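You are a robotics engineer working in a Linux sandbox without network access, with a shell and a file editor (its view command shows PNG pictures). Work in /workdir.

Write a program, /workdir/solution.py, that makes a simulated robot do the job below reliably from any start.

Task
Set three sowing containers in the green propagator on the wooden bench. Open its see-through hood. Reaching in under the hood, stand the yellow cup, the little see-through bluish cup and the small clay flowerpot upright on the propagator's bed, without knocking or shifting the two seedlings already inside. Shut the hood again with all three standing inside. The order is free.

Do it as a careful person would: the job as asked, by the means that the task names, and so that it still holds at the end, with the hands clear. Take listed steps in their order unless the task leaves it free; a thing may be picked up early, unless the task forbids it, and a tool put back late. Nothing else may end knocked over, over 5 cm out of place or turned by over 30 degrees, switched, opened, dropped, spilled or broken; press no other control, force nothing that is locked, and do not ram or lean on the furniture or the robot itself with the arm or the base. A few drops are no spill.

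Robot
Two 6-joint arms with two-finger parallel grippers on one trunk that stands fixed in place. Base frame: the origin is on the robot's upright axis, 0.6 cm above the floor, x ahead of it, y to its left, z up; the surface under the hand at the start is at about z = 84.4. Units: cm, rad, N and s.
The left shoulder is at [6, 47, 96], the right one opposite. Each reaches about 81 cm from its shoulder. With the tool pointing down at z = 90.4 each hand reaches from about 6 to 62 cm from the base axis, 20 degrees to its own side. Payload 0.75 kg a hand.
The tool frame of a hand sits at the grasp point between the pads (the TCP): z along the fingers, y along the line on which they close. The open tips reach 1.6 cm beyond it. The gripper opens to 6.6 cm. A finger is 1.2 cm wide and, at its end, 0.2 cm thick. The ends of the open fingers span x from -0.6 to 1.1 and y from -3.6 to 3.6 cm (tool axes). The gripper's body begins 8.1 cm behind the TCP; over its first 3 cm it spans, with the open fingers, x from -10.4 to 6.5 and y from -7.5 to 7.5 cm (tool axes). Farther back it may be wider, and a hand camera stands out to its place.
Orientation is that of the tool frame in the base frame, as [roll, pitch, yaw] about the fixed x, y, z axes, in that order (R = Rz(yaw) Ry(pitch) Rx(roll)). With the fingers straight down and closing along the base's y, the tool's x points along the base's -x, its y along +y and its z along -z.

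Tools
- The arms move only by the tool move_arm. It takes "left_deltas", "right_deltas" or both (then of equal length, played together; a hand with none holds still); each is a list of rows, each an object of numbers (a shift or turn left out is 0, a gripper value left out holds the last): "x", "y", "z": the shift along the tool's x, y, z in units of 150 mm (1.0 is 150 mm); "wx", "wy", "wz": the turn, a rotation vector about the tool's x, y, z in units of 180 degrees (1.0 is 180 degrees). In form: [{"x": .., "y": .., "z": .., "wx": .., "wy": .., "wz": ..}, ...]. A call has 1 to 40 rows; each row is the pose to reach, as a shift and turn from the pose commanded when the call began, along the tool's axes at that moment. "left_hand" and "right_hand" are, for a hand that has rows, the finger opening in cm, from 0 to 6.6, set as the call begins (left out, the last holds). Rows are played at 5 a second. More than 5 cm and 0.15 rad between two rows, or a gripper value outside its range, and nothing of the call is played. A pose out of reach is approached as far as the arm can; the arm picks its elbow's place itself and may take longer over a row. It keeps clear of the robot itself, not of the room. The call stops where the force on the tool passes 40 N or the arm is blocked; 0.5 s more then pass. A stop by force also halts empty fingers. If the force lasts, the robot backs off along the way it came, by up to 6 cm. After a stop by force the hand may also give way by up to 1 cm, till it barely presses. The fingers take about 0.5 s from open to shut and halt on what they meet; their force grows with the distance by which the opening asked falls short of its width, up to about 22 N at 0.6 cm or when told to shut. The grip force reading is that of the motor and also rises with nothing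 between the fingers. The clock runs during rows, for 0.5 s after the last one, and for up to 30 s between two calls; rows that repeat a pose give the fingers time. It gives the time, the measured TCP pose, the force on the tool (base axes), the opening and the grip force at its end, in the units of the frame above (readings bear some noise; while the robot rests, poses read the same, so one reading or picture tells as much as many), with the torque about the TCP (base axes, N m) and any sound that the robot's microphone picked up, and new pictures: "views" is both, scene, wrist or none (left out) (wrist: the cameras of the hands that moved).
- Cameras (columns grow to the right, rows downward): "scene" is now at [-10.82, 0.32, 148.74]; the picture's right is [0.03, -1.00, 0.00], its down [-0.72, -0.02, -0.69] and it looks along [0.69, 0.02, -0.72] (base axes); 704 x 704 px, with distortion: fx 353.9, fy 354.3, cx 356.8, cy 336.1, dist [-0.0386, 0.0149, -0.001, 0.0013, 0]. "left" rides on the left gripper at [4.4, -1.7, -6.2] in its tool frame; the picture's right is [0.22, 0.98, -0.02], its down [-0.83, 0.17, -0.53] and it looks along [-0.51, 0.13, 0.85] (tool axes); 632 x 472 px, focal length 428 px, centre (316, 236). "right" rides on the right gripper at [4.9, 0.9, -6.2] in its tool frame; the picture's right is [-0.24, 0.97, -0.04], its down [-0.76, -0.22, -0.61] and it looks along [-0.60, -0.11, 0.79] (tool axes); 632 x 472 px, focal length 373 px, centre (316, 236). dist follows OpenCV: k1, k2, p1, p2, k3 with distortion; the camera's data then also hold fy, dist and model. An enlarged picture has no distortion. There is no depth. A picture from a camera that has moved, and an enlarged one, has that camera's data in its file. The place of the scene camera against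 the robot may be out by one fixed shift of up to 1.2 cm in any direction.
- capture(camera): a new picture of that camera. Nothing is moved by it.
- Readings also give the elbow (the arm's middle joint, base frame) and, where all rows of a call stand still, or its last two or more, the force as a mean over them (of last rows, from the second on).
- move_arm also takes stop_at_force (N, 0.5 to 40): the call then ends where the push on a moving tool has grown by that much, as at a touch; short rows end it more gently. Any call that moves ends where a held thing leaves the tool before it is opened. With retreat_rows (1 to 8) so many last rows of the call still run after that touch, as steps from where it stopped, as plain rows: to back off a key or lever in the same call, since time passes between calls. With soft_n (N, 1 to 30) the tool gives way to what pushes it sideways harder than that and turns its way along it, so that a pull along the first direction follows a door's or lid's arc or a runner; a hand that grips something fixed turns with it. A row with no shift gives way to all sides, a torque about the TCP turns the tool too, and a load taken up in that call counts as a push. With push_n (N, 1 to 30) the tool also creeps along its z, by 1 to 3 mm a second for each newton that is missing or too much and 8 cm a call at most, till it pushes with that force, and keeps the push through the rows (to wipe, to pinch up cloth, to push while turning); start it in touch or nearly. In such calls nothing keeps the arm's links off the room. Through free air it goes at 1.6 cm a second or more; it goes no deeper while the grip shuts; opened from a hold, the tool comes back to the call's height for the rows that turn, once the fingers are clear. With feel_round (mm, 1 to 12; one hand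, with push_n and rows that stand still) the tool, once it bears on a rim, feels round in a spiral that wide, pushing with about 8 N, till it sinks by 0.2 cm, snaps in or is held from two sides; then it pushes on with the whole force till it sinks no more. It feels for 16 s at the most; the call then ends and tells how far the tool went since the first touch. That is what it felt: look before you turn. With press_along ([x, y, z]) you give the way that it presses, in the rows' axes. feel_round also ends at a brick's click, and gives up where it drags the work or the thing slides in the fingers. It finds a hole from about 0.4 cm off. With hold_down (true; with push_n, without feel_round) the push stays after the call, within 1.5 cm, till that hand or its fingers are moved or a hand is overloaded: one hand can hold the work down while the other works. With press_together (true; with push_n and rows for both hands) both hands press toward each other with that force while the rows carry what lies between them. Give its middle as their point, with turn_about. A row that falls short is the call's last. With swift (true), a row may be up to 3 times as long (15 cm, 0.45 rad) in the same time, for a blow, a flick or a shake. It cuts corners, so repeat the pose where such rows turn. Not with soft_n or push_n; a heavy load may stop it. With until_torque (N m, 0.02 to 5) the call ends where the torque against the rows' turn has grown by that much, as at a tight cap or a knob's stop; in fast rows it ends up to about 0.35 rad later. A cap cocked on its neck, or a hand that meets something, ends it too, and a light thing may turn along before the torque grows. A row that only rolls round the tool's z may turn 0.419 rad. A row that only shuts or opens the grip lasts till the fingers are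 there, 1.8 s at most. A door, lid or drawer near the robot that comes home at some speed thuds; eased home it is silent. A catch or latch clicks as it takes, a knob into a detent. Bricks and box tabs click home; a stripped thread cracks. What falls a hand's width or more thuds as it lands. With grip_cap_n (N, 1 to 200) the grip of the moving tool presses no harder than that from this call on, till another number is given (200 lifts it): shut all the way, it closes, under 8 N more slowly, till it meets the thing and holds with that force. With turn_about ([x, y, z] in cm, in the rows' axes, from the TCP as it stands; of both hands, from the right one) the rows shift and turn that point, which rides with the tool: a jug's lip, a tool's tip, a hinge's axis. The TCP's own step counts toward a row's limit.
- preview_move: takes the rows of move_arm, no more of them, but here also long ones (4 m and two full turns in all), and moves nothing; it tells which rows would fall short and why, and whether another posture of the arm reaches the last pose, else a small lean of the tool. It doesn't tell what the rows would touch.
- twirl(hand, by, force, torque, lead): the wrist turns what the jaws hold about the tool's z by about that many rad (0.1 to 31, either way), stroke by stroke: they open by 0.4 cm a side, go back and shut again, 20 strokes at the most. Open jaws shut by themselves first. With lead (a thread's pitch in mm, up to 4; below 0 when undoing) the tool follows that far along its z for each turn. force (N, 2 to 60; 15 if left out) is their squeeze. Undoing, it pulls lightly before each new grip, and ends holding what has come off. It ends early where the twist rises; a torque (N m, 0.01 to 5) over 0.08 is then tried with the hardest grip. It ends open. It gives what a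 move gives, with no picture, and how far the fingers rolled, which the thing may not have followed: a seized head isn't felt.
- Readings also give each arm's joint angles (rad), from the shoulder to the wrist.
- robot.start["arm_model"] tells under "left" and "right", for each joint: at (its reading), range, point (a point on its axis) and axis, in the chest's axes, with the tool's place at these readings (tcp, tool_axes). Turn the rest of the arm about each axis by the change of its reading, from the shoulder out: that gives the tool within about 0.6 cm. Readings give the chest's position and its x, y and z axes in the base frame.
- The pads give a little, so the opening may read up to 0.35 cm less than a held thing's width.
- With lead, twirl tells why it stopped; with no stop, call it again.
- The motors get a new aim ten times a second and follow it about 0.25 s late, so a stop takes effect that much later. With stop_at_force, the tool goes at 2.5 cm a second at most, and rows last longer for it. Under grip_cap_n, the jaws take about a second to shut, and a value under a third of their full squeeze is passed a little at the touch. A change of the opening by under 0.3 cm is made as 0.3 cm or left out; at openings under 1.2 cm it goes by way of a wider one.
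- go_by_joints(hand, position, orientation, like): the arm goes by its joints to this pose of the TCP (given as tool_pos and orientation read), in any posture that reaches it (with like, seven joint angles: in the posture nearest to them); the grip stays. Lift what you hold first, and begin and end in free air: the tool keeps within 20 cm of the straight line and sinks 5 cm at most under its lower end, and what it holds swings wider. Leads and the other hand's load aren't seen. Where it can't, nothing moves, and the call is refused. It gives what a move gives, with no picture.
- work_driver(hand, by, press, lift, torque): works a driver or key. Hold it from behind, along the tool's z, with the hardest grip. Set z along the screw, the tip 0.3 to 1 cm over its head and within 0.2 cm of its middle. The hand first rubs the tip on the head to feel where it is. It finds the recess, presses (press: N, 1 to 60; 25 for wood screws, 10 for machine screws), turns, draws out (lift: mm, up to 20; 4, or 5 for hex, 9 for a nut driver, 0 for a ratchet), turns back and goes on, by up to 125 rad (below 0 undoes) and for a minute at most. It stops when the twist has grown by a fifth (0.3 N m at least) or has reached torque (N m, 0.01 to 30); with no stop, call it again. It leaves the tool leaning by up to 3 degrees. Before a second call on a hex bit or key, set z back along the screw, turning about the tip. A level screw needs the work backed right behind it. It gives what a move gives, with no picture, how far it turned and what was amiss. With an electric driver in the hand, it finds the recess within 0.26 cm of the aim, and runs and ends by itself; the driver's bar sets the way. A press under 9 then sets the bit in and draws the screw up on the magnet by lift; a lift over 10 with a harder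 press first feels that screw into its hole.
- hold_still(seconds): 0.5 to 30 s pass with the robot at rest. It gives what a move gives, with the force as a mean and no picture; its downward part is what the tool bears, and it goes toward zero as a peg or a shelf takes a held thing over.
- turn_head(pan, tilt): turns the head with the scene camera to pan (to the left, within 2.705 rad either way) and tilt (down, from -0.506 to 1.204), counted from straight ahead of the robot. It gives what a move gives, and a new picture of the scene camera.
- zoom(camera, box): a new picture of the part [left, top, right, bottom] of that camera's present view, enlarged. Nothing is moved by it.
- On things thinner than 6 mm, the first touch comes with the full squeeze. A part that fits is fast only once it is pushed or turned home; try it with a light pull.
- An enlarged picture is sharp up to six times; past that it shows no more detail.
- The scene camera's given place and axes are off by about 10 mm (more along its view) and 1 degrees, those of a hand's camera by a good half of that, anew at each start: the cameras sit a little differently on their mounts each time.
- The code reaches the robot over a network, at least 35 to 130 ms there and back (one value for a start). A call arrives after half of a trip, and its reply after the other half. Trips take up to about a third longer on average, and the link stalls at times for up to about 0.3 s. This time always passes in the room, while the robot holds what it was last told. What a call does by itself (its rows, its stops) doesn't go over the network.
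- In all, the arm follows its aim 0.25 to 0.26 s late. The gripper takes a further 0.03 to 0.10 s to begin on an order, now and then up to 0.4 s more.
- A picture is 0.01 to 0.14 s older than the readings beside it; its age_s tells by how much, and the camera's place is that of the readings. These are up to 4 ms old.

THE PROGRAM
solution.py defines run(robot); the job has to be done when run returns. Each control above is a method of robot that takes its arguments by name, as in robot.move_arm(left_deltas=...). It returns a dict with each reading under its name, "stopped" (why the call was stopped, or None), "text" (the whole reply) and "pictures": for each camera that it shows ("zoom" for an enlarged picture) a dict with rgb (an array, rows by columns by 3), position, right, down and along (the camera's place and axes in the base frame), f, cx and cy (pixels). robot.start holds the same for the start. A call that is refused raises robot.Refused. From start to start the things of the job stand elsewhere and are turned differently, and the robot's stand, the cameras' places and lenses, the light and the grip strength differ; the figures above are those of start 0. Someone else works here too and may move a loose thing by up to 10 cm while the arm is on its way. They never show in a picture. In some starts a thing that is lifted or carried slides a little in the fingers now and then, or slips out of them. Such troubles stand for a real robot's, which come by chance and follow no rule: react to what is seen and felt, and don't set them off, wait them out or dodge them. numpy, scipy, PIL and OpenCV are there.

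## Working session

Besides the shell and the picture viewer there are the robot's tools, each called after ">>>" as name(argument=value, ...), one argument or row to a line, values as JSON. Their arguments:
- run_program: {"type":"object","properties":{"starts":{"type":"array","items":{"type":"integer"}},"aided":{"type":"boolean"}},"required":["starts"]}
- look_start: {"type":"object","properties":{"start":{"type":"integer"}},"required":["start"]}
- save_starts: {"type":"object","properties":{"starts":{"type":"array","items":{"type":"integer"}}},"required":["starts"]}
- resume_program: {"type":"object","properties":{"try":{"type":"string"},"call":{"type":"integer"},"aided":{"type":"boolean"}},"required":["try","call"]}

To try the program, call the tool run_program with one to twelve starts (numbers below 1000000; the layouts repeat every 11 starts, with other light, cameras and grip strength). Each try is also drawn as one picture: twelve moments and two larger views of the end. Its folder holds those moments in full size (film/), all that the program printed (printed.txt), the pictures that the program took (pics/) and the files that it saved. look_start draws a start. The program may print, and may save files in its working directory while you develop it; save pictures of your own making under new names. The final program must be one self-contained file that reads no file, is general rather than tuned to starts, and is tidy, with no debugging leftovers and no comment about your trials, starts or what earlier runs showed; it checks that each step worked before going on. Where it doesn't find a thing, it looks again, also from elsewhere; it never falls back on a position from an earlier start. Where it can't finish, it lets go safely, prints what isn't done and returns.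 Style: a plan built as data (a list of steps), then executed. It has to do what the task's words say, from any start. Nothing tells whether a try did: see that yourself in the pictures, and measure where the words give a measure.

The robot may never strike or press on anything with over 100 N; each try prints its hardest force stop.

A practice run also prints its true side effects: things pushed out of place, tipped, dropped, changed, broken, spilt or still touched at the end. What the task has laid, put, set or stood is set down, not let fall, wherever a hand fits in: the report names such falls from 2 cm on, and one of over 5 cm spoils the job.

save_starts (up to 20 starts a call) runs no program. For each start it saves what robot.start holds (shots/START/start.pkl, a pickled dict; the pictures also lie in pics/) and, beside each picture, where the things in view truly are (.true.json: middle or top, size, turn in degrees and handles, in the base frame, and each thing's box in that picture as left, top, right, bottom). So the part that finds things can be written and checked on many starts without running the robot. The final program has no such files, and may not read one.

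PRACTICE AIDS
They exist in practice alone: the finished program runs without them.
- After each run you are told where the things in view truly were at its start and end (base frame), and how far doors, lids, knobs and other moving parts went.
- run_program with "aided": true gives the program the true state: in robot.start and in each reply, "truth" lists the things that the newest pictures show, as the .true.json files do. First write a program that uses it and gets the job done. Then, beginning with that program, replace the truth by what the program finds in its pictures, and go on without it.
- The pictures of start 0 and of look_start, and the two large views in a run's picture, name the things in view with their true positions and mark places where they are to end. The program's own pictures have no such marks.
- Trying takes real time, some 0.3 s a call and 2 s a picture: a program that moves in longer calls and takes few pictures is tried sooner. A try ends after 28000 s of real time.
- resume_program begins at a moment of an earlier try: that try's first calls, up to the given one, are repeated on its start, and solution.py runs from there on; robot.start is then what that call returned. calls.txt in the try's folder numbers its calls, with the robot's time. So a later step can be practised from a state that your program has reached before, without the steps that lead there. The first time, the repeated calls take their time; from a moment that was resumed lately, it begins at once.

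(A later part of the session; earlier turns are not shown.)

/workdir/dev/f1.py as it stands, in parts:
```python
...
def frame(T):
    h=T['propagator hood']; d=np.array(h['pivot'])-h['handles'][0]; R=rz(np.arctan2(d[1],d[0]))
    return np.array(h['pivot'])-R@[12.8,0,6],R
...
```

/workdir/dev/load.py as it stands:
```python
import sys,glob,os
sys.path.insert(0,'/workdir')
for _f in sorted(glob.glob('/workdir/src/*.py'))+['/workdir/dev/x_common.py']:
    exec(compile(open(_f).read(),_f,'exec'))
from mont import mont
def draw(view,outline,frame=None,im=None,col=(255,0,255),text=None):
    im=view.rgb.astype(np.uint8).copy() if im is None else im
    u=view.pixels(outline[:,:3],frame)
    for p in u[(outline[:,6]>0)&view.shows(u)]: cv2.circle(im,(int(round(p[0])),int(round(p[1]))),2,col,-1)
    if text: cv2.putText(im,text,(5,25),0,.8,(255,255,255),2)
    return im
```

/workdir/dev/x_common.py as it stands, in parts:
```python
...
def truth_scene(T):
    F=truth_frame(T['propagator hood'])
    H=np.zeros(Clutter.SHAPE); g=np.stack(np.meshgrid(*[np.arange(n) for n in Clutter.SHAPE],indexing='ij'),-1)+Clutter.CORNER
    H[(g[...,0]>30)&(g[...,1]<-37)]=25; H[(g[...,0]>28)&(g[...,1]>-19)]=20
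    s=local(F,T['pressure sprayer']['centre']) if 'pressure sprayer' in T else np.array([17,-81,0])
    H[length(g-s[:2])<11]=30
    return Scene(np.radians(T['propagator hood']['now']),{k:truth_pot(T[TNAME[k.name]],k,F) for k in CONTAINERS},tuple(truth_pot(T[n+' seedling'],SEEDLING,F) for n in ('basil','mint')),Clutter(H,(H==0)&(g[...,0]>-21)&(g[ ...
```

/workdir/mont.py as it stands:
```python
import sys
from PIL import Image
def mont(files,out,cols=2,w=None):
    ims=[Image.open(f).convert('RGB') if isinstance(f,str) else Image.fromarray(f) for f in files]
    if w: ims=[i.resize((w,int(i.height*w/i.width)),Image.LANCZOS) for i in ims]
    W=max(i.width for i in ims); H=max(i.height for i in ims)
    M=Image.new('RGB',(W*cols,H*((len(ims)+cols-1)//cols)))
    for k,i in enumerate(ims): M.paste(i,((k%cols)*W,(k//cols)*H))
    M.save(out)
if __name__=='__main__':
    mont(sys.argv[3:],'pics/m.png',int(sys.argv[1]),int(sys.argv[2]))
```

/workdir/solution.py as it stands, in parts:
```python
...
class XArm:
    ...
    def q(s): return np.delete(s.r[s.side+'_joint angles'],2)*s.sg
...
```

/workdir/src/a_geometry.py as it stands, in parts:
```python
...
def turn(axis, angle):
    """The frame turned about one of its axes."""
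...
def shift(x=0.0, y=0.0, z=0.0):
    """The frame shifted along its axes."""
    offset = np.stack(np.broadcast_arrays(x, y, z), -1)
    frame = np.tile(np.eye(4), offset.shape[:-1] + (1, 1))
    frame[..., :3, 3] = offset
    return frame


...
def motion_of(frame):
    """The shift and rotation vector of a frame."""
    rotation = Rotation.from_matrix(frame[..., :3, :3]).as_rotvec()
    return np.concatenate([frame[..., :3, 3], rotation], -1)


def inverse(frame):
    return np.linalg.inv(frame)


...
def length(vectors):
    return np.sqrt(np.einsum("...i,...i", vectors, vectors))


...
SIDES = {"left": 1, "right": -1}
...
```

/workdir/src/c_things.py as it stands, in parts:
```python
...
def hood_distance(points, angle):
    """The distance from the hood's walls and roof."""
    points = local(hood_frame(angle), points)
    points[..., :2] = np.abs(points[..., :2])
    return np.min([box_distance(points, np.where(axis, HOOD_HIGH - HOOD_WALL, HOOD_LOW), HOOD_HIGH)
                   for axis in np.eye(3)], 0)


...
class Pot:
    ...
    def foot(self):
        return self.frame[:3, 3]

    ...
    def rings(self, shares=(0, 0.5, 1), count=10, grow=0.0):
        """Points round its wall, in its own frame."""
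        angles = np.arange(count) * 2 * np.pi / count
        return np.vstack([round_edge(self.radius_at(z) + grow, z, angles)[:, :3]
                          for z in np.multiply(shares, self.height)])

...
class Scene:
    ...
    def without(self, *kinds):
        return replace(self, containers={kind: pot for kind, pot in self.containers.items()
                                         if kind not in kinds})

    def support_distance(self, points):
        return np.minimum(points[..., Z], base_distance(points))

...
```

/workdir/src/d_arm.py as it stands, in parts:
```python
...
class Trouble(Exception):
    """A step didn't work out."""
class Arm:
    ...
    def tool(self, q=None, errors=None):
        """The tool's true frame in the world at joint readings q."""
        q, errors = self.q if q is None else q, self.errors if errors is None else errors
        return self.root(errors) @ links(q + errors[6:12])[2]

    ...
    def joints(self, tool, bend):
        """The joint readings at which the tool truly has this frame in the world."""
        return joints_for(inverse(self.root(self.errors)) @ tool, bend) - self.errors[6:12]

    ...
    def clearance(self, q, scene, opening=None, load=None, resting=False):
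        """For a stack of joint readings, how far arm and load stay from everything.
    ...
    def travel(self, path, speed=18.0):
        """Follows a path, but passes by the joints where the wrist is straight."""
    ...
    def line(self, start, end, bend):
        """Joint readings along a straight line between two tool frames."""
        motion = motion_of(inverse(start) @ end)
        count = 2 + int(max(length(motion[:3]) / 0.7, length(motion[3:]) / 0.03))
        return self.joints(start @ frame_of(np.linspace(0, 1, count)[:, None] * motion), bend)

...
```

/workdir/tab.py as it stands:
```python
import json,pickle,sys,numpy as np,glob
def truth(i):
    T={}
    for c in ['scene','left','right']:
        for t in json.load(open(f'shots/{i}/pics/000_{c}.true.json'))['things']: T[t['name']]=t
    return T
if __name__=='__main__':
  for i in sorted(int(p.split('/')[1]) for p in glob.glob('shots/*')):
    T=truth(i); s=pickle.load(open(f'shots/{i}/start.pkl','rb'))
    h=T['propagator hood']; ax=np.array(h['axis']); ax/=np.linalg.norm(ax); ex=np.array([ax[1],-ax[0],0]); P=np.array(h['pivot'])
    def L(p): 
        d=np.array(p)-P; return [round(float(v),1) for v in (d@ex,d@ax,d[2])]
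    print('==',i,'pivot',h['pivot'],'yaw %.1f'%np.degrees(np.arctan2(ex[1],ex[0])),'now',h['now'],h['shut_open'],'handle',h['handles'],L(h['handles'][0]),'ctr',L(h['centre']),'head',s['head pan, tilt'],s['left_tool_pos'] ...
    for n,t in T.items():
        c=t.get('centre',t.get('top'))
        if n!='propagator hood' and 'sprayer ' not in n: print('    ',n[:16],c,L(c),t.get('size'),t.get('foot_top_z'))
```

View /workdir/start0/pics/000_scene.png

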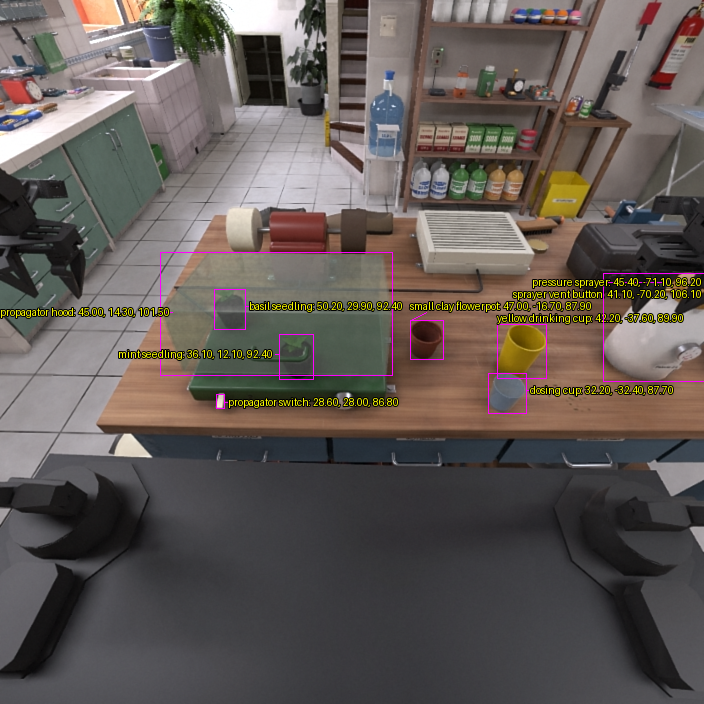

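```bash
cd /workdir && cat solution.py | head -120; ls runs dev; python3 tab.py 2>/dev/null | head -80 | cut -c1-200
```

```text
import itertools
from dataclasses import dataclass, field, replace

import cv2
import numpy as np
from scipy import ndimage
from scipy.spatial.transform import Rotation

# --------------------------------------------------------------------------------------
# Frames (4 x 4 matrices, singly or in stacks; cm and rad)
# --------------------------------------------------------------------------------------

X, Y, Z = 0, 1, 2


def turn(axis, angle):
    """The frame turned about one of its axes."""
    angle = np.asarray(angle, float)
    frame = np.tile(np.eye(4), angle.shape + (1, 1))
    i, j = (axis + 1) % 3, (axis + 2) % 3
    frame[..., i, i] = frame[..., j, j] = np.cos(angle)
    frame[..., j, i] = np.sin(angle)
    frame[..., i, j] = -frame[..., j, i]
    return frame


def shift(x=0.0, y=0.0, z=0.0):
    """The frame shifted along its axes."""
    offset = np.stack(np.broadcast_arrays(x, y, z), -1)
    frame = np.tile(np.eye(4), offset.shape[:-1] + (1, 1))
    frame[..., :3, 3] = offset
    return frame


def frame_of(motion):
    """The frame for six numbers: a shift and a rotation vector."""
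    motion = np.array(motion, float)
    frame = shift(motion[..., 0], motion[..., 1], motion[..., 2])
    frame[..., :3, :3] = Rotation.from_rotvec(motion[..., 3:6]).as_matrix()
    return frame


def motion_of(frame):
    """The shift and rotation vector of a frame."""
    rotation = Rotation.from_matrix(frame[..., :3, :3]).as_rotvec()
    return np.concatenate([frame[..., :3, 3], rotation], -1)


def inverse(frame):
    return np.linalg.inv(frame)


def place(frame, points):
    """Points given in a frame, in the frame's parent."""
    return np.asarray(points, float) @ frame[:3, :3].T + frame[:3, 3]


def local(frame, points):
    """Points given in a frame's parent, in the frame."""
    return (np.asarray(points, float) - frame[:3, 3]) @ frame[:3, :3]


def length(vectors):
    return np.sqrt(np.einsum("...i,...i", vectors, vectors))


def unit(vectors):
    return vectors / np.maximum(length(vectors), 1e-9)[..., None]


def wrap(angle):
    return (angle + np.pi) % (2 * np.pi) - np.pi


def slopes(function, x, step=1e-4):
    """The function's value at x, and its derivatives along a new last axis."""
    value = function(x)
    return value, np.stack([(function(x + d) - value) / step for d in step * np.eye(len(x))], -1)


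def box_distance(points, low, high):
    beyond = np.maximum(np.asarray(low) - points, points - np.asarray(high))
    return length(np.maximum(beyond, 0)) + np.minimum(beyond.max(-1), 0)


def rod_distance(points, start, end):
    along = end - start
    share = np.clip(((points - start) * along).sum(-1) / (along * along).sum(-1), 0, 1)
    return length(points - start - share[..., None] * along)


# --------------------------------------------------------------------------------------
# The arms' kinematics and shape
# --------------------------------------------------------------------------------------

SIDES = {"left": 1, "right": -1}
UPPER_ARM, FOREARM, HAND, ELBOW_BEND = 30.585, 30.0, 19.98, 0.196
JOINT_RANGE = np.array([[-2.2, 2.2], [-1.65, 1.1], [0.42, 2.95],
                        [-2.85, 2.85], [-1.7, 2.05], [-2.88, 2.88]])
WRIST_TO_TOOL = shift(x=HAND) @ turn(Y, np.pi / 2)

# Balls (x, y, z, radius) that cover one finger, from its pad outward, and the gripper's body.
FINGER_BALLS = np.array([(0.25, 0.1, 1.2, 0.5)] + [
    (0.15 + side * x, y, z, radius) for side in (1, -1) for x, y, z, radius in
    [(0.6, 0.3, 0.0, 0.55), (1.15, 0.6, -1.5, 0.75), (1.65, 0.9, -3.2, 1.0),
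     (1.7, 1.0, -5.0, 1.2)]])
BODY_BALLS = np.array(
    [(x, y, -7.9, 1.75) for x in (-0.9, 0.9) for y in (-6.4, -3.8, -1.3, 1.3, 3.8, 6.4)]
    + [(-2.8, 0, -8.7, 1.6), (-1.6, 0, -10.8, 3.0), (-5.5, 0, -11.7, 2.0), (-9, 1, -11, 2.6),
       (-9, -1, -11, 2.6), (0, 0, -14.5, 3.3), (0, 0, -17.5, 3.4)])


def links(shoulder, q):
    """The elbow's place, the wrist's place and the tool's frame at joint angles q."""
    q = np.moveaxis(np.asarray(q, float), -1, 0)
    elbow = shift(*shoulder) @ turn(Z, q[0]) @ turn(Y, q[1] + ELBOW_BEND) @ shift(z=UPPER_ARM)
    wrist = elbow @ turn(Y, q[2] - ELBOW_BEND - np.pi / 2) @ shift(x=FOREARM)
    tool = wrist @ turn(X, q[3]) @ turn(Y, q[4]) @ turn(X, q[5]) @ WRIST_TO_TOOL
    return elbow[..., :3, 3], wrist[..., :3, 3], tool

dev:
c1.py
cal6.pkl
cal8.pkl
cal9.pkl
core0.py
e1.py
e2.py
e3.py
f1.py
f2.py
f3.py
f4.py
f5.py
f6.py
fing6.pkl
fing8.pkl
fing9.pkl
load.py
old
v1.py
v2.py
x_common.py

runs:
002_start0
003_start0
004_start1
004_start2
004_start3
004_start5
005_start6
005_start8
005_start9
== 0 pivot [56.4, 14.5, 90.5] yaw 1.1 now 9.4 [0.0, 48.0] handle [[29.3, 14.0, 101.0]] [-27.1, 0.0, 10.5] ctr [-11.4, 0.0, 11.0] head [0.031, 0.81] [30.0, 46.96, 115.72] [29.98, -46.97, 115.79] [-10.8
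     dosing cup [32.2, -32.4, 87.7] [-25.1, -46.4, -2.8] [6.5, 6.3, 6.5] [84.4, 91.0]
     yellow drinking  [42.2, -37.6, 89.9] [-15.2, -51.8, -0.6] [8.2, 8.0, 10.8] [84.4, 95.3]
     small clay flowe [47.0, -16.7, 87.9] [-10.0, -31.0, -2.6] [7.8, 7.8, 6.8] [84.4, 91.3]
     basil seedling [50.2, 29.9, 92.4] [-5.9, 15.5, 1.9] [6.9, 6.9, 6.0] [89.4, 95.4]
     mint seedling [36.1, 12.1, 92.4] [-20.3, -2.0, 1.9] [6.9, 6.9, 6.0] [89.4, 95.4]
     propagator switc [28.6, 28.0, 86.8] [-27.5, 14.1, -3.7] None None
     pressure sprayer [45.4, -71.1, 96.2] [-12.7, -85.4, 5.7] [22.0, 16.5, 23.5] [84.4, 107.9]
== 1 pivot [49.6, 75.9, 90.8] yaw 6.9 now -0.0 [0.0, 48.0] handle [[21.3, 72.4, 96.8]] [-28.5, -0.1, 6.0] ctr [-13.0, -0.0, 9.0] head [0.789, 0.627] [30.01, 47.04, 115.72] [30.02, -46.99, 115.74] [-12
     dosing cup [39.0, 48.2, 87.9] [-13.9, -26.2, -2.9] [6.1, 5.9, 6.1] [84.8, 90.9]
     propagator bed [36.9, 74.3, 89.8] [-12.8, -0.1, -1.0] [38.0, 22.0] None
     yellow drinking  [61.7, 34.7, 89.9] [7.1, -42.4, -0.9] [7.7, 7.5, 10.1] [84.8, 95.0]
     small clay flowe [72.4, 53.2, 88.1] [19.9, -25.3, -2.7] [7.5, 7.5, 6.5] [84.8, 91.3]
     basil seedling [31.5, 89.8, 93.1] [-16.3, 16.0, 2.3] [6.8, 6.8, 6.6] [89.8, 96.4]
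     mint seedling [33.4, 78.3, 93.1] [-15.8, 4.3, 2.3] [6.8, 6.8, 6.6] [89.8, 96.4]
     limewash pot [42.9, -56.9, 87.8] [-22.6, -131.0, -3.0] [10.0, 10.0, 6.0] [84.8, 90.8]
     bean seed tub [46.5, -37.3, 89.8] [-16.7, -112.0, -1.0] [19.0, 18.5, 10.1] [84.8, 94.9]
     label drawer [36.3, 44.8, 71.2] [-16.9, -29.3, -19.6] None None
== 2 pivot [53.7, 11.0, 91.2] yaw -1.1 now -0.0 [0.0, 48.0] handle [[25.2, 11.5, 97.2]] [-28.5, -0.1, 6.0] ctr [-12.9, -0.1, 9.0] head [0.012, 0.819] [29.99, 46.89, 115.77] [30.03, -47.02, 115.77] [-1
     dosing cup [27.2, -13.6, 88.3] [-26.0, -25.1, -2.9] [6.3, 6.1, 6.3] [85.2, 91.5]
     yellow drinking  [41.7, -37.4, 90.4] [-11.0, -48.6, -0.8] [8.0, 7.8, 10.5] [85.2, 95.7]
     small clay flowe [41.2, -24.0, 88.6] [-11.8, -35.2, -2.6] [7.8, 7.8, 6.8] [85.2, 92.0]
     basil seedling [46.6, 13.3, 93.4] [-7.1, 2.2, 2.2] [6.7, 6.7, 6.4] [90.2, 96.6]
     mint seedling [33.9, 13.7, 93.4] [-19.9, 2.3, 2.2] [6.7, 6.7, 6.4] [90.2, 96.6]
     pressure sprayer [39.6, -74.2, 96.9] [-12.4, -85.5, 5.7] [22.0, 16.5, 23.5] [85.2, 108.7]
     propagator switc [26.4, 25.5, 87.5] [-27.6, 14.0, -3.7] None None
== 3 pivot [64.9, 52.2, 90.4] yaw -6.3 now 9.4 [0.0, 48.0] handle [[38.0, 55.1, 101.0]] [-27.1, -0.1, 10.6] ctr [-11.3, -0.0, 11.0] head [0.415, 0.592] [30.07, 47.01, 115.76] [30.02, -47.02, 115.81] [
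     dosing cup [48.7, 29.8, 87.3] [-13.6, -24.1, -3.1] [5.9, 5.7, 5.9] [84.4, 90.3]
     propagator bed [52.2, 53.6, 89.4] [-12.8, -0.0, -1.0] [38.0, 22.0] None
     yellow drinking  [64.5, 17.4, 89.3] [3.4, -34.6, -1.1] [7.5, 7.3, 9.9] [84.4, 94.2]
     small clay flowe [71.0, 28.8, 87.6] [8.6, -22.6, -2.8] [7.4, 7.4, 6.5] [84.4, 90.9]
     basil seedling [52.0, 64.5, 92.5] [-14.2, 10.8, 2.1] [6.2, 6.2, 6.3] [89.4, 95.6]
     mint seedling [53.7, 53.2, 92.5] [-11.2, -0.2, 2.1] [6.2, 6.2, 6.3] [89.4, 95.6]
     bean seed tub [36.2, -57.4, 89.4] [-16.4, -112.1, -1.0] [19.0, 18.5, 10.1] [84.4, 94.4]
     propagator switc [39.0, 69.1, 86.7] [-27.6, 13.9, -3.7] None None
     limewash pot [28.2, -75.6, 87.4] [-22.4, -131.1, -3.0] [10.0, 10.0, 6.0] [84.4, 90.4]
     pressure sprayer [60.5, -28.8, 96.1] [4.6, -81.0, 5.7] [22.0, 16.5, 23.5] [84.4, 107.9]
     flour scoop [55.7, -63.5, 86.4] [3.6, -116.0, -4.0] [22.9, 7.4, 4.0] [84.4, 88.4]
== 4 pivot [57.9, 68.3, 91.7] yaw -2.3 now 6.2 [0.0, 48.0] handle [[30.3, 69.4, 100.7]] [-27.6, -0.0, 9.0] ctr [-11.9, 0.0, 10.4] head [0.754, 0.525] [30.02, 47.04, 115.77] [30.05, -46.98, 115.75] [-1
     dosing cup [44.9, 43.5, 88.8] [-12.0, -25.3, -2.9] [6.2, 6.1, 6.2] [85.7, 91.9]
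     propagator bed [45.1, 68.8, 90.7] [-12.8, -0.0, -1.0] [38.0, 22.0] None
     yellow drinking  [52.3, 28.9, 90.9] [-4.0, -39.6, -0.8] [7.9, 7.7, 10.4] [85.7, 96.1]
     small clay flowe [74.3, 41.1, 89.1] [17.5, -26.5, -2.6] [7.7, 7.7, 6.8] [85.7, 92.5]
     basil seedling [50.4, 79.0, 93.8] [-7.9, 10.4, 2.1] [6.3, 6.3, 6.3] [90.7, 96.9]
     mint seedling [38.1, 70.6, 93.8] [-19.9, 1.5, 2.1] [6.3, 6.3, 6.3] [90.7, 96.9]
     bean seed tub [36.9, -43.0, 90.7] [-16.5, -112.1, -1.0] [19.0, 18.5, 10.1] [85.7, 95.7]
     limewash pot [30.2, -61.7, 88.7] [-22.5, -131.0, -3.0] [10.0, 10.0, 6.0] [85.7, 91.7]
     flour scoop [56.7, -47.7, 87.8] [3.4, -116.0, -3.9] [21.5, 7.6, 4.1] [85.7, 89.8]
     limewash brush [51.6, -64.5, 86.4] [-1.0, -132.9, -5.3] [18.0, 4.2, 1.4] [85.7, 87.1]
== 5 pivot [52.6, 15.7, 91.1] yaw -0.0 now 9.3 [0.0, 48.0] handle [[25.5, 15.7, 101.6]] [-27.1, 0.0, 10.5] ctr [-11.3, 0.0, 11.0] head [0.016, 0.843] [29.98, 47.04, 115.74] [30.03, -47.03, 115.78] [-1
     dosing cup [30.1, -29.9, 88.3] [-22.5, -45.6, -2.8] [6.4, 6.2, 6.4] [85.1, 91.5]
     yellow drinking  [45.4, -38.8, 90.4] [-7.2, -54.5, -0.7] [8.0, 7.8, 10.6] [85.1, 95.7]
     small clay flowe [39.9, -26.1, 88.5] [-12.7, -41.8, -2.6] [7.9, 7.9, 6.9] [85.1, 92.0]
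     basil seedling [47.6, 31.8, 93.0] [-5.0, 16.1, 1.9] [6.4, 6.4, 5.8] [90.1, 95.9]
     mint seedling [46.0, 21.5, 93.0] [-6.6, 5.8, 1.9] [6.4, 6.4, 5.8] [90.1, 95.9]
     pressure sprayer [47.4, -65.3, 96.8] [-5.2, -81.0, 5.7] [22.0, 16.5, 23.5] [85.1, 108.6]
     propagator switc [25.0, 29.7, 87.4] [-27.6, 14.0, -3.7] None None
== 6 pivot [68.6, 34.1, 91.2] yaw -5.1 now 5.8 [0.0, 48.0] handle [[41.0, 36.7, 100.1]] [-27.7, 0.1, 8.9] ctr [-12.0, 0.0, 10.3] head [0.215, 0.665] [30.02, 47.05, 115.72] [30.07, -47.05, 115.78] [-10
     dosing cup [38.3, 6.0, 88.1] [-27.7, -30.7, -3.1] [5.7, 5.5, 5.7] [85.2, 90.9]
     propagator bed [55.9, 35.3, 90.2] [-12.8, 0.1, -1.0] [38.0, 22.0] None
     yellow drinking  [35.5, -20.5, 90.0] [-28.1, -57.3, -1.2] [7.2, 7.0, 9.4] [85.2, 94.7]
     small clay flowe [63.1, -14.6, 88.5] [-1.1, -49.0, -2.7] [7.6, 7.6, 6.6] [85.2, 91.8]
     basil seedling [52.4, 43.2, 93.6] [-17.0, 7.6, 2.4] [6.8, 6.8, 6.7] [90.2, 96.9]
     mint seedling [61.7, 30.4, 93.6] [-6.5, -4.3, 2.4] [6.8, 6.8, 6.7] [90.2, 96.9]
     pressure sprayer [48.1, -51.2, 97.0] [-12.8, -86.8, 5.8] [22.0, 16.5, 23.5] [85.2, 108.7]
     propagator switc [42.5, 50.6, 87.6] [-27.5, 14.1, -3.6] None None
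     bean seed tub [41.5, -75.9, 90.3] [-17.1, -112.0, -0.9] [19.0, 18.5, 10.1] [85.2, 95.3]
== 7 pivot [63.6, 9.0, 91.9] yaw -6.3 now -0.0 [0.0, 48.0] handle [[35.3, 12.1, 97.9]] [-28.5, -0.0, 6.0] ctr [-13.0, -0.0, 9.0] head [-0.157, 0.689] [29.98, 46.97, 115.8] [30.0, -47.03, 115.71] [-10.
     dosing cup [34.7, -15.5, 88.9] [-26.0, -27.5, -3.0] [5.9, 5.7, 5.9] [85.9, 91.8]
     propagator bed [50.9, 10.4, 90.9] [-12.8, -0.0, -1.0] [38.0, 22.0] None
     yellow drinking  [30.0, -47.2, 90.8] [-27.2, -59.6, -1.1] [7.4, 7.2, 9.8] [85.9, 95.7]
     small clay flowe [52.1, -23.0, 89.4] [-7.9, -33.1, -2.5] [7.9, 7.9, 6.9] [85.9, 92.9]
     basil seedling [53.5, 21.3, 94.0] [-11.4, 11.1, 2.1] [7.0, 7.0, 6.2] [90.9, 97.2]
     mint seedling [52.0, 7.3, 94.0] [-11.3, -3.0, 2.1] [7.0, 7.0, 6.2] [90.9, 97.2]
     propagator switc [37.7, 25.9, 88.3] [-27.6, 13.9, -3.6] None None
     pressure sprayer [41.4, -79.2, 97.7] [-12.3, -90.1, 5.8] [22.0, 16.5, 23.5] [85.9, 109.4]
== 8 pivot [63.5, 20.5, 90.0] yaw -3.4 now 9.4 [0.0, 48.0] handle [[36.5, 22.1, 100.6]] [-27.0, -0.0, 10.6] ctr [-11.3, 0.0, 11.1] head [0.183, 0.698] [30.05, 47.05, 115.75] [30.0, -47.02, 115.74] [-1
     dosing cup [43.0, -7.2, 87.1] [-18.8, -28.9, -2.9] [6.1, 5.9, 6.1] [84.0, 90.1]
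     yellow drinking  [35.0, -19.3, 89.1] [-26.1, -41.4, -0.9] [7.7, 7.5, 10.2] [84.0, 94.2]
     small clay flowe [55.3, -15.7, 87.3] [-6.0, -36.6, -2.7] [7.4, 7.4, 6.5] [84.0, 90.5]
```

```bash
cd /workdir && sed -i 's/^from scipy import ndimage$/from scipy import ndimage\nfrom scipy.sparse import csgraph/' src/a_geometry.py && cat > src/e_route.py <<'EOF'
# --------------------------------------------------------------------------------------
# Routes through free air
# --------------------------------------------------------------------------------------

JOINT_WEIGHTS = np.array([1.0, 1.0, 0.8, 0.35, 0.45, 0.25])
BENT_WRIST = 0.3
RANDOM = np.random.default_rng(1)


def joint_line(start, end):
    return np.linspace(start, end, 2 + int(np.abs(end - start).max() / 0.025))


def is_smooth(path):
    """Whether joint readings follow each other closely, with the wrist bent throughout."""
    return bool((np.abs(np.diff(path, axis=0)) < 0.25).all()
                and (np.abs(path[:, 4]) > STRAIGHT_WRIST).all())


def shortest_route(nodes, costs, passage):
    """The cheapest chain of passages from node 0 to node 1, trying them only as needed."""
    costs, tried = np.array(costs), {}
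    for _ in range(500):
        before = csgraph.dijkstra(costs, indices=0, return_predecessors=True)[1]
        if before[1] < 0:
            break
        chain = [1]
        while chain[0]:
            chain.insert(0, before[chain[0]])
        hops = list(zip(chain, chain[1:]))
        for a, b in sorted(hops, key=min):
            if (a, b) not in tried:
                tried[a, b] = passage(nodes[a], nodes[b])
            if tried[a, b] is None:
                costs[a, b] = costs[b, a] = np.inf
                break
        else:
            return np.vstack([tried[hop] for hop in hops])
    return None


def clearance_test(arm, ends, scene, margin, **hand):
    """A test of joint readings for a margin that may shrink to what a route's ends have."""
    at_ends = np.maximum(arm.clearance(ends, scene, **hand), -0.5)

    def is_clear(q):
        away = np.abs((q[:, None] - ends) * JOINT_WEIGHTS).max(-1)
        needed = np.minimum(margin, (at_ends - 0.3 + 5 * away).min(1))
        needed = np.where(np.abs(q[:, 4]) < STRAIGHT_WRIST, margin + 3, needed)
        return (arm.clearance(q, scene, **hand) >= needed) | (away.min(1) < 0.01)

    return is_clear


def free_route(arm, start, goal, scene, margin=3.0, **hand):
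    """Joint readings that lead from start to goal clear of everything, or None."""
    ends = np.array([start, goal])
    is_clear = clearance_test(arm, ends, scene, margin, **hand)

    def passage(a, b):
        path = joint_line(a, b)
        return path if is_clear(path).all() else None

    count = 400
    nodes = start + (goal - start) * np.clip(RANDOM.uniform(-0.3, 1.3, (count, 1)), 0, 1)
    nodes += RANDOM.uniform(0.1, 1, (count, 1)) * RANDOM.normal([0, -0.4, 0, 0, 0, 0], 0.45,
                                                                (count, 6))
    nodes = np.vstack([ends, nodes[is_clear(nodes) & (np.abs(nodes[:, 4]) > BENT_WRIST)][:120]])
    costs = length((nodes[:, None] - nodes) * JOINT_WEIGHTS) + 0.1
    return shortest_route(nodes, costs + (np.outer(nodes[:, 4], nodes[:, 4]) < 0), passage)


def level_route(arm, start, goal, scene, load, margin=1.5):
    """A route on which an upright pot stays upright, and low over the bench, or None."""
    ends = np.array([start, goal])
    bend = np.sign(start[4])
    is_clear = clearance_test(arm, ends, scene, margin, load=load, opening=1.0)

    def passage(a, b):
        path = np.vstack([a, arm.line(arm.tool(a), arm.tool(b), bend)[1:-1], b])
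        return path if is_smooth(path) and is_clear(path).all() else None

    first, last = arm.tool(ends) @ load.frame
    count = 1500
    share = np.clip(RANDOM.uniform(-0.2, 1.2, count), 0, 1)
    scatter = RANDOM.uniform(0, 1, count) * RANDOM.normal(0, [[12], [9], [0.7]], (3, count))
    x, y = first[:2, 3:] + (last - first)[:2, 3:] * share + scatter[:2]
    z = RANDOM.choice([first[Z, 3], last[Z, 3], 10, 14], count, p=[0.3, 0.5, 0.1, 0.1])
    heading = motion_of(inverse(last) @ first)[5] * (1 - share) + scatter[2]
    frames = shift(x, y, z) @ turn(Z, heading) @ shift(*-last[:3, 3]) @ last
    nodes = arm.joints(frames @ inverse(load.frame), bend)
    usable = (np.abs(nodes[:, 4]) > BENT_WRIST) & (x > min(first[X, 3], BASE_LOW[X] - 3))
    nodes = np.vstack([ends, nodes[usable][is_clear(nodes[usable])][:150]])
    feet = (arm.tool(nodes) @ load.frame)[:, :3, 3]
    height = scene.support_distance(feet)
    costs = (length(feet[:, None] - feet) * (1 + 0.1 * (height[:, None] + height))
             + 10 * length((nodes[:, None] - nodes) * JOINT_WEIGHTS) + 2)
    return shortest_route(nodes, costs, passage)


def go(arm, goal, scene, margin=3.0):
    """Takes the arm to joint readings through free air."""
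    for share in (1, 1, 0.6, 0.3):
        path = free_route(arm, arm.q, goal, scene, share * margin, load=arm.load)
        if path is not None:
            return arm.travel(path)
    raise Trouble(f"there is no free way for the {arm.side} arm")


EOF
sed -n 120,400p solution.py | tail -90; cat runs/005_start6/printed.txt | head -20 | cut -c1-300
```

```text
        return (np.cross(sum(weighted_levers), [0, 0, -0.0981]) * axis).sum(-1)

    return np.stack([0 * q[..., 0],
                     about(across, 0.55 * elbow, 0.75 * forearm, 0.75 * hand),
                     about(across, 0.75 * (forearm - elbow), 0.75 * (hand - elbow)),
                     about(along, 0.75 * (hand - wrist)),
                     about(wrist_axis, 0.75 * (hand - wrist)),
                     about(tool[..., :3, Z], 0.75 * (hand - wrist))], -1)


import pickle, time
np.set_printoptions(suppress=True,linewidth=200,precision=2)
def truth_frame(h):
    d=np.array(h['pivot'])-h['handles'][0]; return shift(*h['pivot'])@turn(Z,np.arctan2(d[1],d[0]))@shift(-12.8,0,-6)
class XArm:
    def __init__(s,robot,side):
        s.robot,s.side=robot,side; s.r=robot.start; s.sh=np.array([6,47.*SIDES[side],96.01]); s.sg=np.array([-SIDES[side],1,1,-SIDES[side],1,-SIDES[side]])
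        s.cmd=s.read(); p=robot.start['pictures'][side]; C=np.eye(4); C[:3]=np.c_[p['right'],p['down'],p['along'],p['position']]
        s.mount=frame_of(motion_of(inverse(s.cmd)@C)); s.log=[]
    def read(s):
        F=shift(*s.r[s.side+'_tool_pos']); F[:3,:3]=Rotation.from_euler('xyz',s.r[s.side+'_orientation']).as_matrix(); return F
    @property
    def q(s): return np.delete(s.r[s.side+'_joint angles'],2)*s.sg
    def balls(s,q,w):
        e,wr,T=links(s.sh,q); f=FINGER_BALLS+[0,w/2,0,0]
        B=np.vstack([f,f*[1,-1,1,1],[[*place(s.mount,[0,0,-1.2]),1.6]],BODY_BALLS])
        P=np.einsum('kij,nj->kni',T[:,:3,:3],B[:,:3])+T[:,None,:3,3]
        t=np.linspace(0,1,7)[None,:,None]
        return np.concatenate([P,wr[:,None]+(e-wr)[:,None]*t,(e[:,None]+(s.sh-e)[:,None]*t)[:,1:]],1),np.r_[B[:,3],[4]*13],e,wr
    def send(s,F,w=None,**kw):
        for i in range(0,len(F),40):
            part=F[i:i+40]; m=motion_of(inverse(s.cmd)@part)/[15,15,15,np.pi,np.pi,np.pi]
            a={s.side+'_deltas':[dict(zip(('x','y','z','wx','wy','wz'),map(float,r))) for r in m]}
            if w is not None: a[s.side+'_hand']=w
            s.r=s.robot.move_arm(**a,**kw); s.cmd=part[-1]
            s.log.append((part,s.q,s.r['stopped']))
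            if s.r['stopped']: print('STOP',s.r['stopped']); s.cmd=s.read(); break
    def jump(s,q):
        T=links(s.sh,q)[2]
        s.r=s.robot.go_by_joints(hand=s.side,position=T[:3,3].tolist(),orientation=Rotation.from_matrix(T[:3,:3]).as_euler('xyz').tolist(),like=np.insert(q*s.sg,2,0).tolist()); s.cmd=T
        s.log.append((q,s.q,s.r['stopped']))
        if s.r['stopped']: print('STOP',s.r['stopped']); s.cmd=s.read()
def xclear(arm,q,T,w=6.6,skip=()):
    P,R,e,wr=arm.balls(q,w); F=truth_frame(T['propagator hood']); L=local(F,P)
    H=local(shift(12.8,0,6)@turn(Y,np.radians(T['propagator hood']['now']))@shift(-12.8,0,-6),L)
    d=[L[...,2],box_distance(L,[-15,-21,0],[13,21,5]),box_distance(H,[-16,-21,5],[13,21,20]),box_distance(L,[22,-200,0],[80,50,22]),box_distance(L,[-15,-200,0],[80,-65,31])]
    for n in ('dosing cup','yellow drinking cup','small clay flowerpot'):
        if n in skip: continue
        c=np.array(T[n]['centre']); h=np.array(T[n]['size'])/2; d.append(box_distance(P,c-h,c+h))
    n=len(R)-15
    own=np.minimum(rod_distance(P[:,:n],arm.sh-[0,0,12],arm.sh)-8,rod_distance(P[:,:n],arm.sh,e[:,None])-3)-R[:n]
    own=np.minimum(own,rod_distance(P[:,:n],e[:,None],wr[:,None])+1-R[:n])
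    return np.where(in_range(q),np.minimum((np.min(d,0)-R).min(1),own.min(1)),-9)
def dense(a,b,step): return np.linspace(a,b,int(np.abs(b-a).max()/step)+2)
def xroute(a,b,clear,rng,m=3.0):
    m=min(m,clear(a[None])[0]-.3,clear(b[None])[0]-.3)
    ok=lambda p,q:clear(dense(p,q,.04)).min()>m
    if ok(a,b): return [b]
    A,B=[],[]
    for i in range(300):
        v=a+(b-a)*rng.random()+rng.normal(size=6)*[.3,.4,.5,.3,.4,.3]
        if clear(v[None])[0]<m: continue
        fa,fb=ok(a,v),ok(v,b)
        if fa and fb: return [v,b]
        if fa: A.append(v)
        if fb: B.append(v)
    for u in A[:15]:
        for v in B[:15]:
            if ok(u,v): return [u,v,b]
def vproject(c,P):
    d=np.asarray(P,float)-c['position']; z=d@c['along']; return np.array([c['cx']+c['f']*(d@c['right'])/z,c['cy']+c['f']*(d@c['down'])/z])
def zoom_at(robot,cam,P,radius):
    u=vproject(cam,P); h=max(58,radius*cam['f']/((np.array(P)-cam['position'])@cam['along'])); u=np.clip(u,h,704-h)
    return robot.zoom(camera='scene',box=[int(u[0]-h),int(u[1]-h),int(u[0]+h),int(u[1]+h)])
def run(robot):
    T={t['name']:t for t in robot.start['truth']}; F=truth_frame(T['propagator hood'])
    rng=np.random.default_rng(1); out=[]
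    a=XArm(robot,'left'); clear=lambda q:xclear(a,q,T)
    while len(out)<40:
        tgt=place(F,[rng.uniform(-14,-5),rng.uniform(-12,12),6]); az=rng.uniform(-1.6,1.2); el=rng.uniform(.5,1.4); d=rng.uniform(30,45)
        C=shift(*tgt)@turn(Z,az)@turn(Y,el)@shift(x=-d)@turn(Y,np.pi/2)@turn(Z,rng.uniform(-np.pi,np.pi))@turn(X,-0.2)
        q=joints_for(a.sh,C@inverse(a.mount),rng.choice([1,1,-1]))
        if not in_range(q) or abs(q[4])<.3 or clear(q[None])[0]<4: continue
        way=xroute(a.q,q,clear,rng)
        if way is None: continue
        try:
            for v in way: q0=a.q; a.jump(v)
        except robot.Refused as e: print('refused',e,q); continue
        out.append(dict(q0=q0,qc=q,q=a.q,read=a.read(),pic=robot.capture(camera='left')['pictures']['left'],t=a.r['time']))
    pickle.dump(dict(T=T,obs=out,mount=a.mount,log=a.log),open('out.pkl','wb'))
```

```bash
cd /workdir && cat > dev/g1.py <<'EOF'
from load import *
from tab import truth
class FakeRobot:
    def __init__(s,i): s.start=pickle.load(open(f'/workdir/shots/{i}/start.pkl','rb'))
def setup(i):
    r=FakeRobot(i); sc,stand=truth_scene(truth(i)); arms=[Arm(r,s) for s in SIDES]
    for a,b in zip(arms,arms[::-1]):
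        a.other=b; a.stand=stand
        q=np.array([SIDES[a.side]*1.2,-.75,1.85,0,1.5,0])
        a.reading=dict(a.reading); a.reading[a.side+'_joint angles']=np.insert(q*a.signs,2,0)
    return sc,arms
DOWN=np.diag([-1.,1,-1,1])
def pinch(pot,side,lean,flip):
    r_in=pot.radius-pot.kind.wall; w=.55; al=.3
    depth=min((1.2*r_in-2*w*np.cos(lean))/np.tan(lean+al)-w*np.sin(lean),2.0)
    ahead=(depth+w*np.sin(lean))*np.tan(lean+al)/2
    z0,r0,z1,r1=pot.kind.profile[-1]; taper=np.arctan2((r1-r0)*pot.radius,(z1-z0)*pot.height)
    return shift(0,side*(pot.radius-pot.kind.wall/2),pot.height)@turn(X,-side*taper)@shift(ahead,0,-depth)@turn(Y,-lean)@DOWN@turn(Z,flip*np.pi)@shift(-.25,0,-1.6)
if __name__=='__main__':
  for i in range(11):
    sc,arms=setup(i); sc=replace(sc,hood_angle=HOOD_OPEN); print('== layout',i,[p.foot[:2] for p in sc.seedlings])
    for k in CONTAINERS:
        pot=sc.containers[k]
        xs,ys=np.meshgrid(np.arange(-7,4,1.5),np.arange(-15,15.1,2.)); S=np.c_[xs.ravel(),ys.ravel(),0*xs.ravel()+5]
        ring=S[:,None]+pot.rings(count=16)
        ok=np.min([hood_distance(ring,a) for a in np.linspace(0,HOOD_OPEN,25)],0).min(1)>.7
        for p in sc.seedlings: ok&=length(S-p.foot)>pot.radius+p.radius+1.2
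        S=S[ok]
        for arm in arms:
            line=[]; t0=time.time()
            for lean in (20,30,40,50,60):
                best=(-9,); bp=bl=-9
                for side in (1,-1):
                  for flip in (0,1):
                    G=pinch(pot,side,np.radians(lean),flip); H=np.radians(np.arange(-180,180,15.))
                    for bend in (1,-1):
                        q=arm.joints(pot.frame@turn(Z,H)@G,bend); c=arm.clearance(q,sc.without(k),3.0); c[~(np.abs(q[:,4])>.3)]=-9
                        H2=np.radians(np.arange(-105,106,15.))
                        F=(shift(*S.T)[:,None]@turn(Z,H2)@G).reshape(-1,4,4); q2=arm.joints(F,bend); c2=arm.clearance(q2,sc.without(*CONTAINERS),2.5); c2[~(np.abs(q2[:,4])>.3)]=-9
                        bp=max(bp,c.max()); bl=max(bl,c2.max())
                        n=(c2.reshape(len(S),-1).max(1)>1.5).sum() if c.max()>1 else -1
                        if n>best[0]: best=(n,side,flip,bend)
                line.append('%d: %.1f %.1f n%d'%(lean,bp,bl,best[0])+(' s%d f%d b%d'%best[1:] if best[0]>0 else ''))
            if bp>-9 or bl>-9: print(k.name[:6],pot.foot[:2],arm.side[0],len(S),' | '.join(line),'%.1fs'%(time.time()-t0))
EOF
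cd dev && cd .. && PYTHONPATH=dev python3 dev/g1.py
```

```text
Traceback (most recent call last):
  File "/workdir/dev/g1.py", line 1, in <module>
    from load import *
  File "/workdir/dev/load.py", line 4, in <module>
    exec(compile(open(_f).read(),_f,'exec'))
    ~~~~^^^^^^^^^^^^^^^^^^^^^^^^^^^^^^^^^^^^
  File "/workdir/src/a_geometry.py", line 4, in <module>
    import cv2
ModuleNotFoundError: No module named 'cv2'
```

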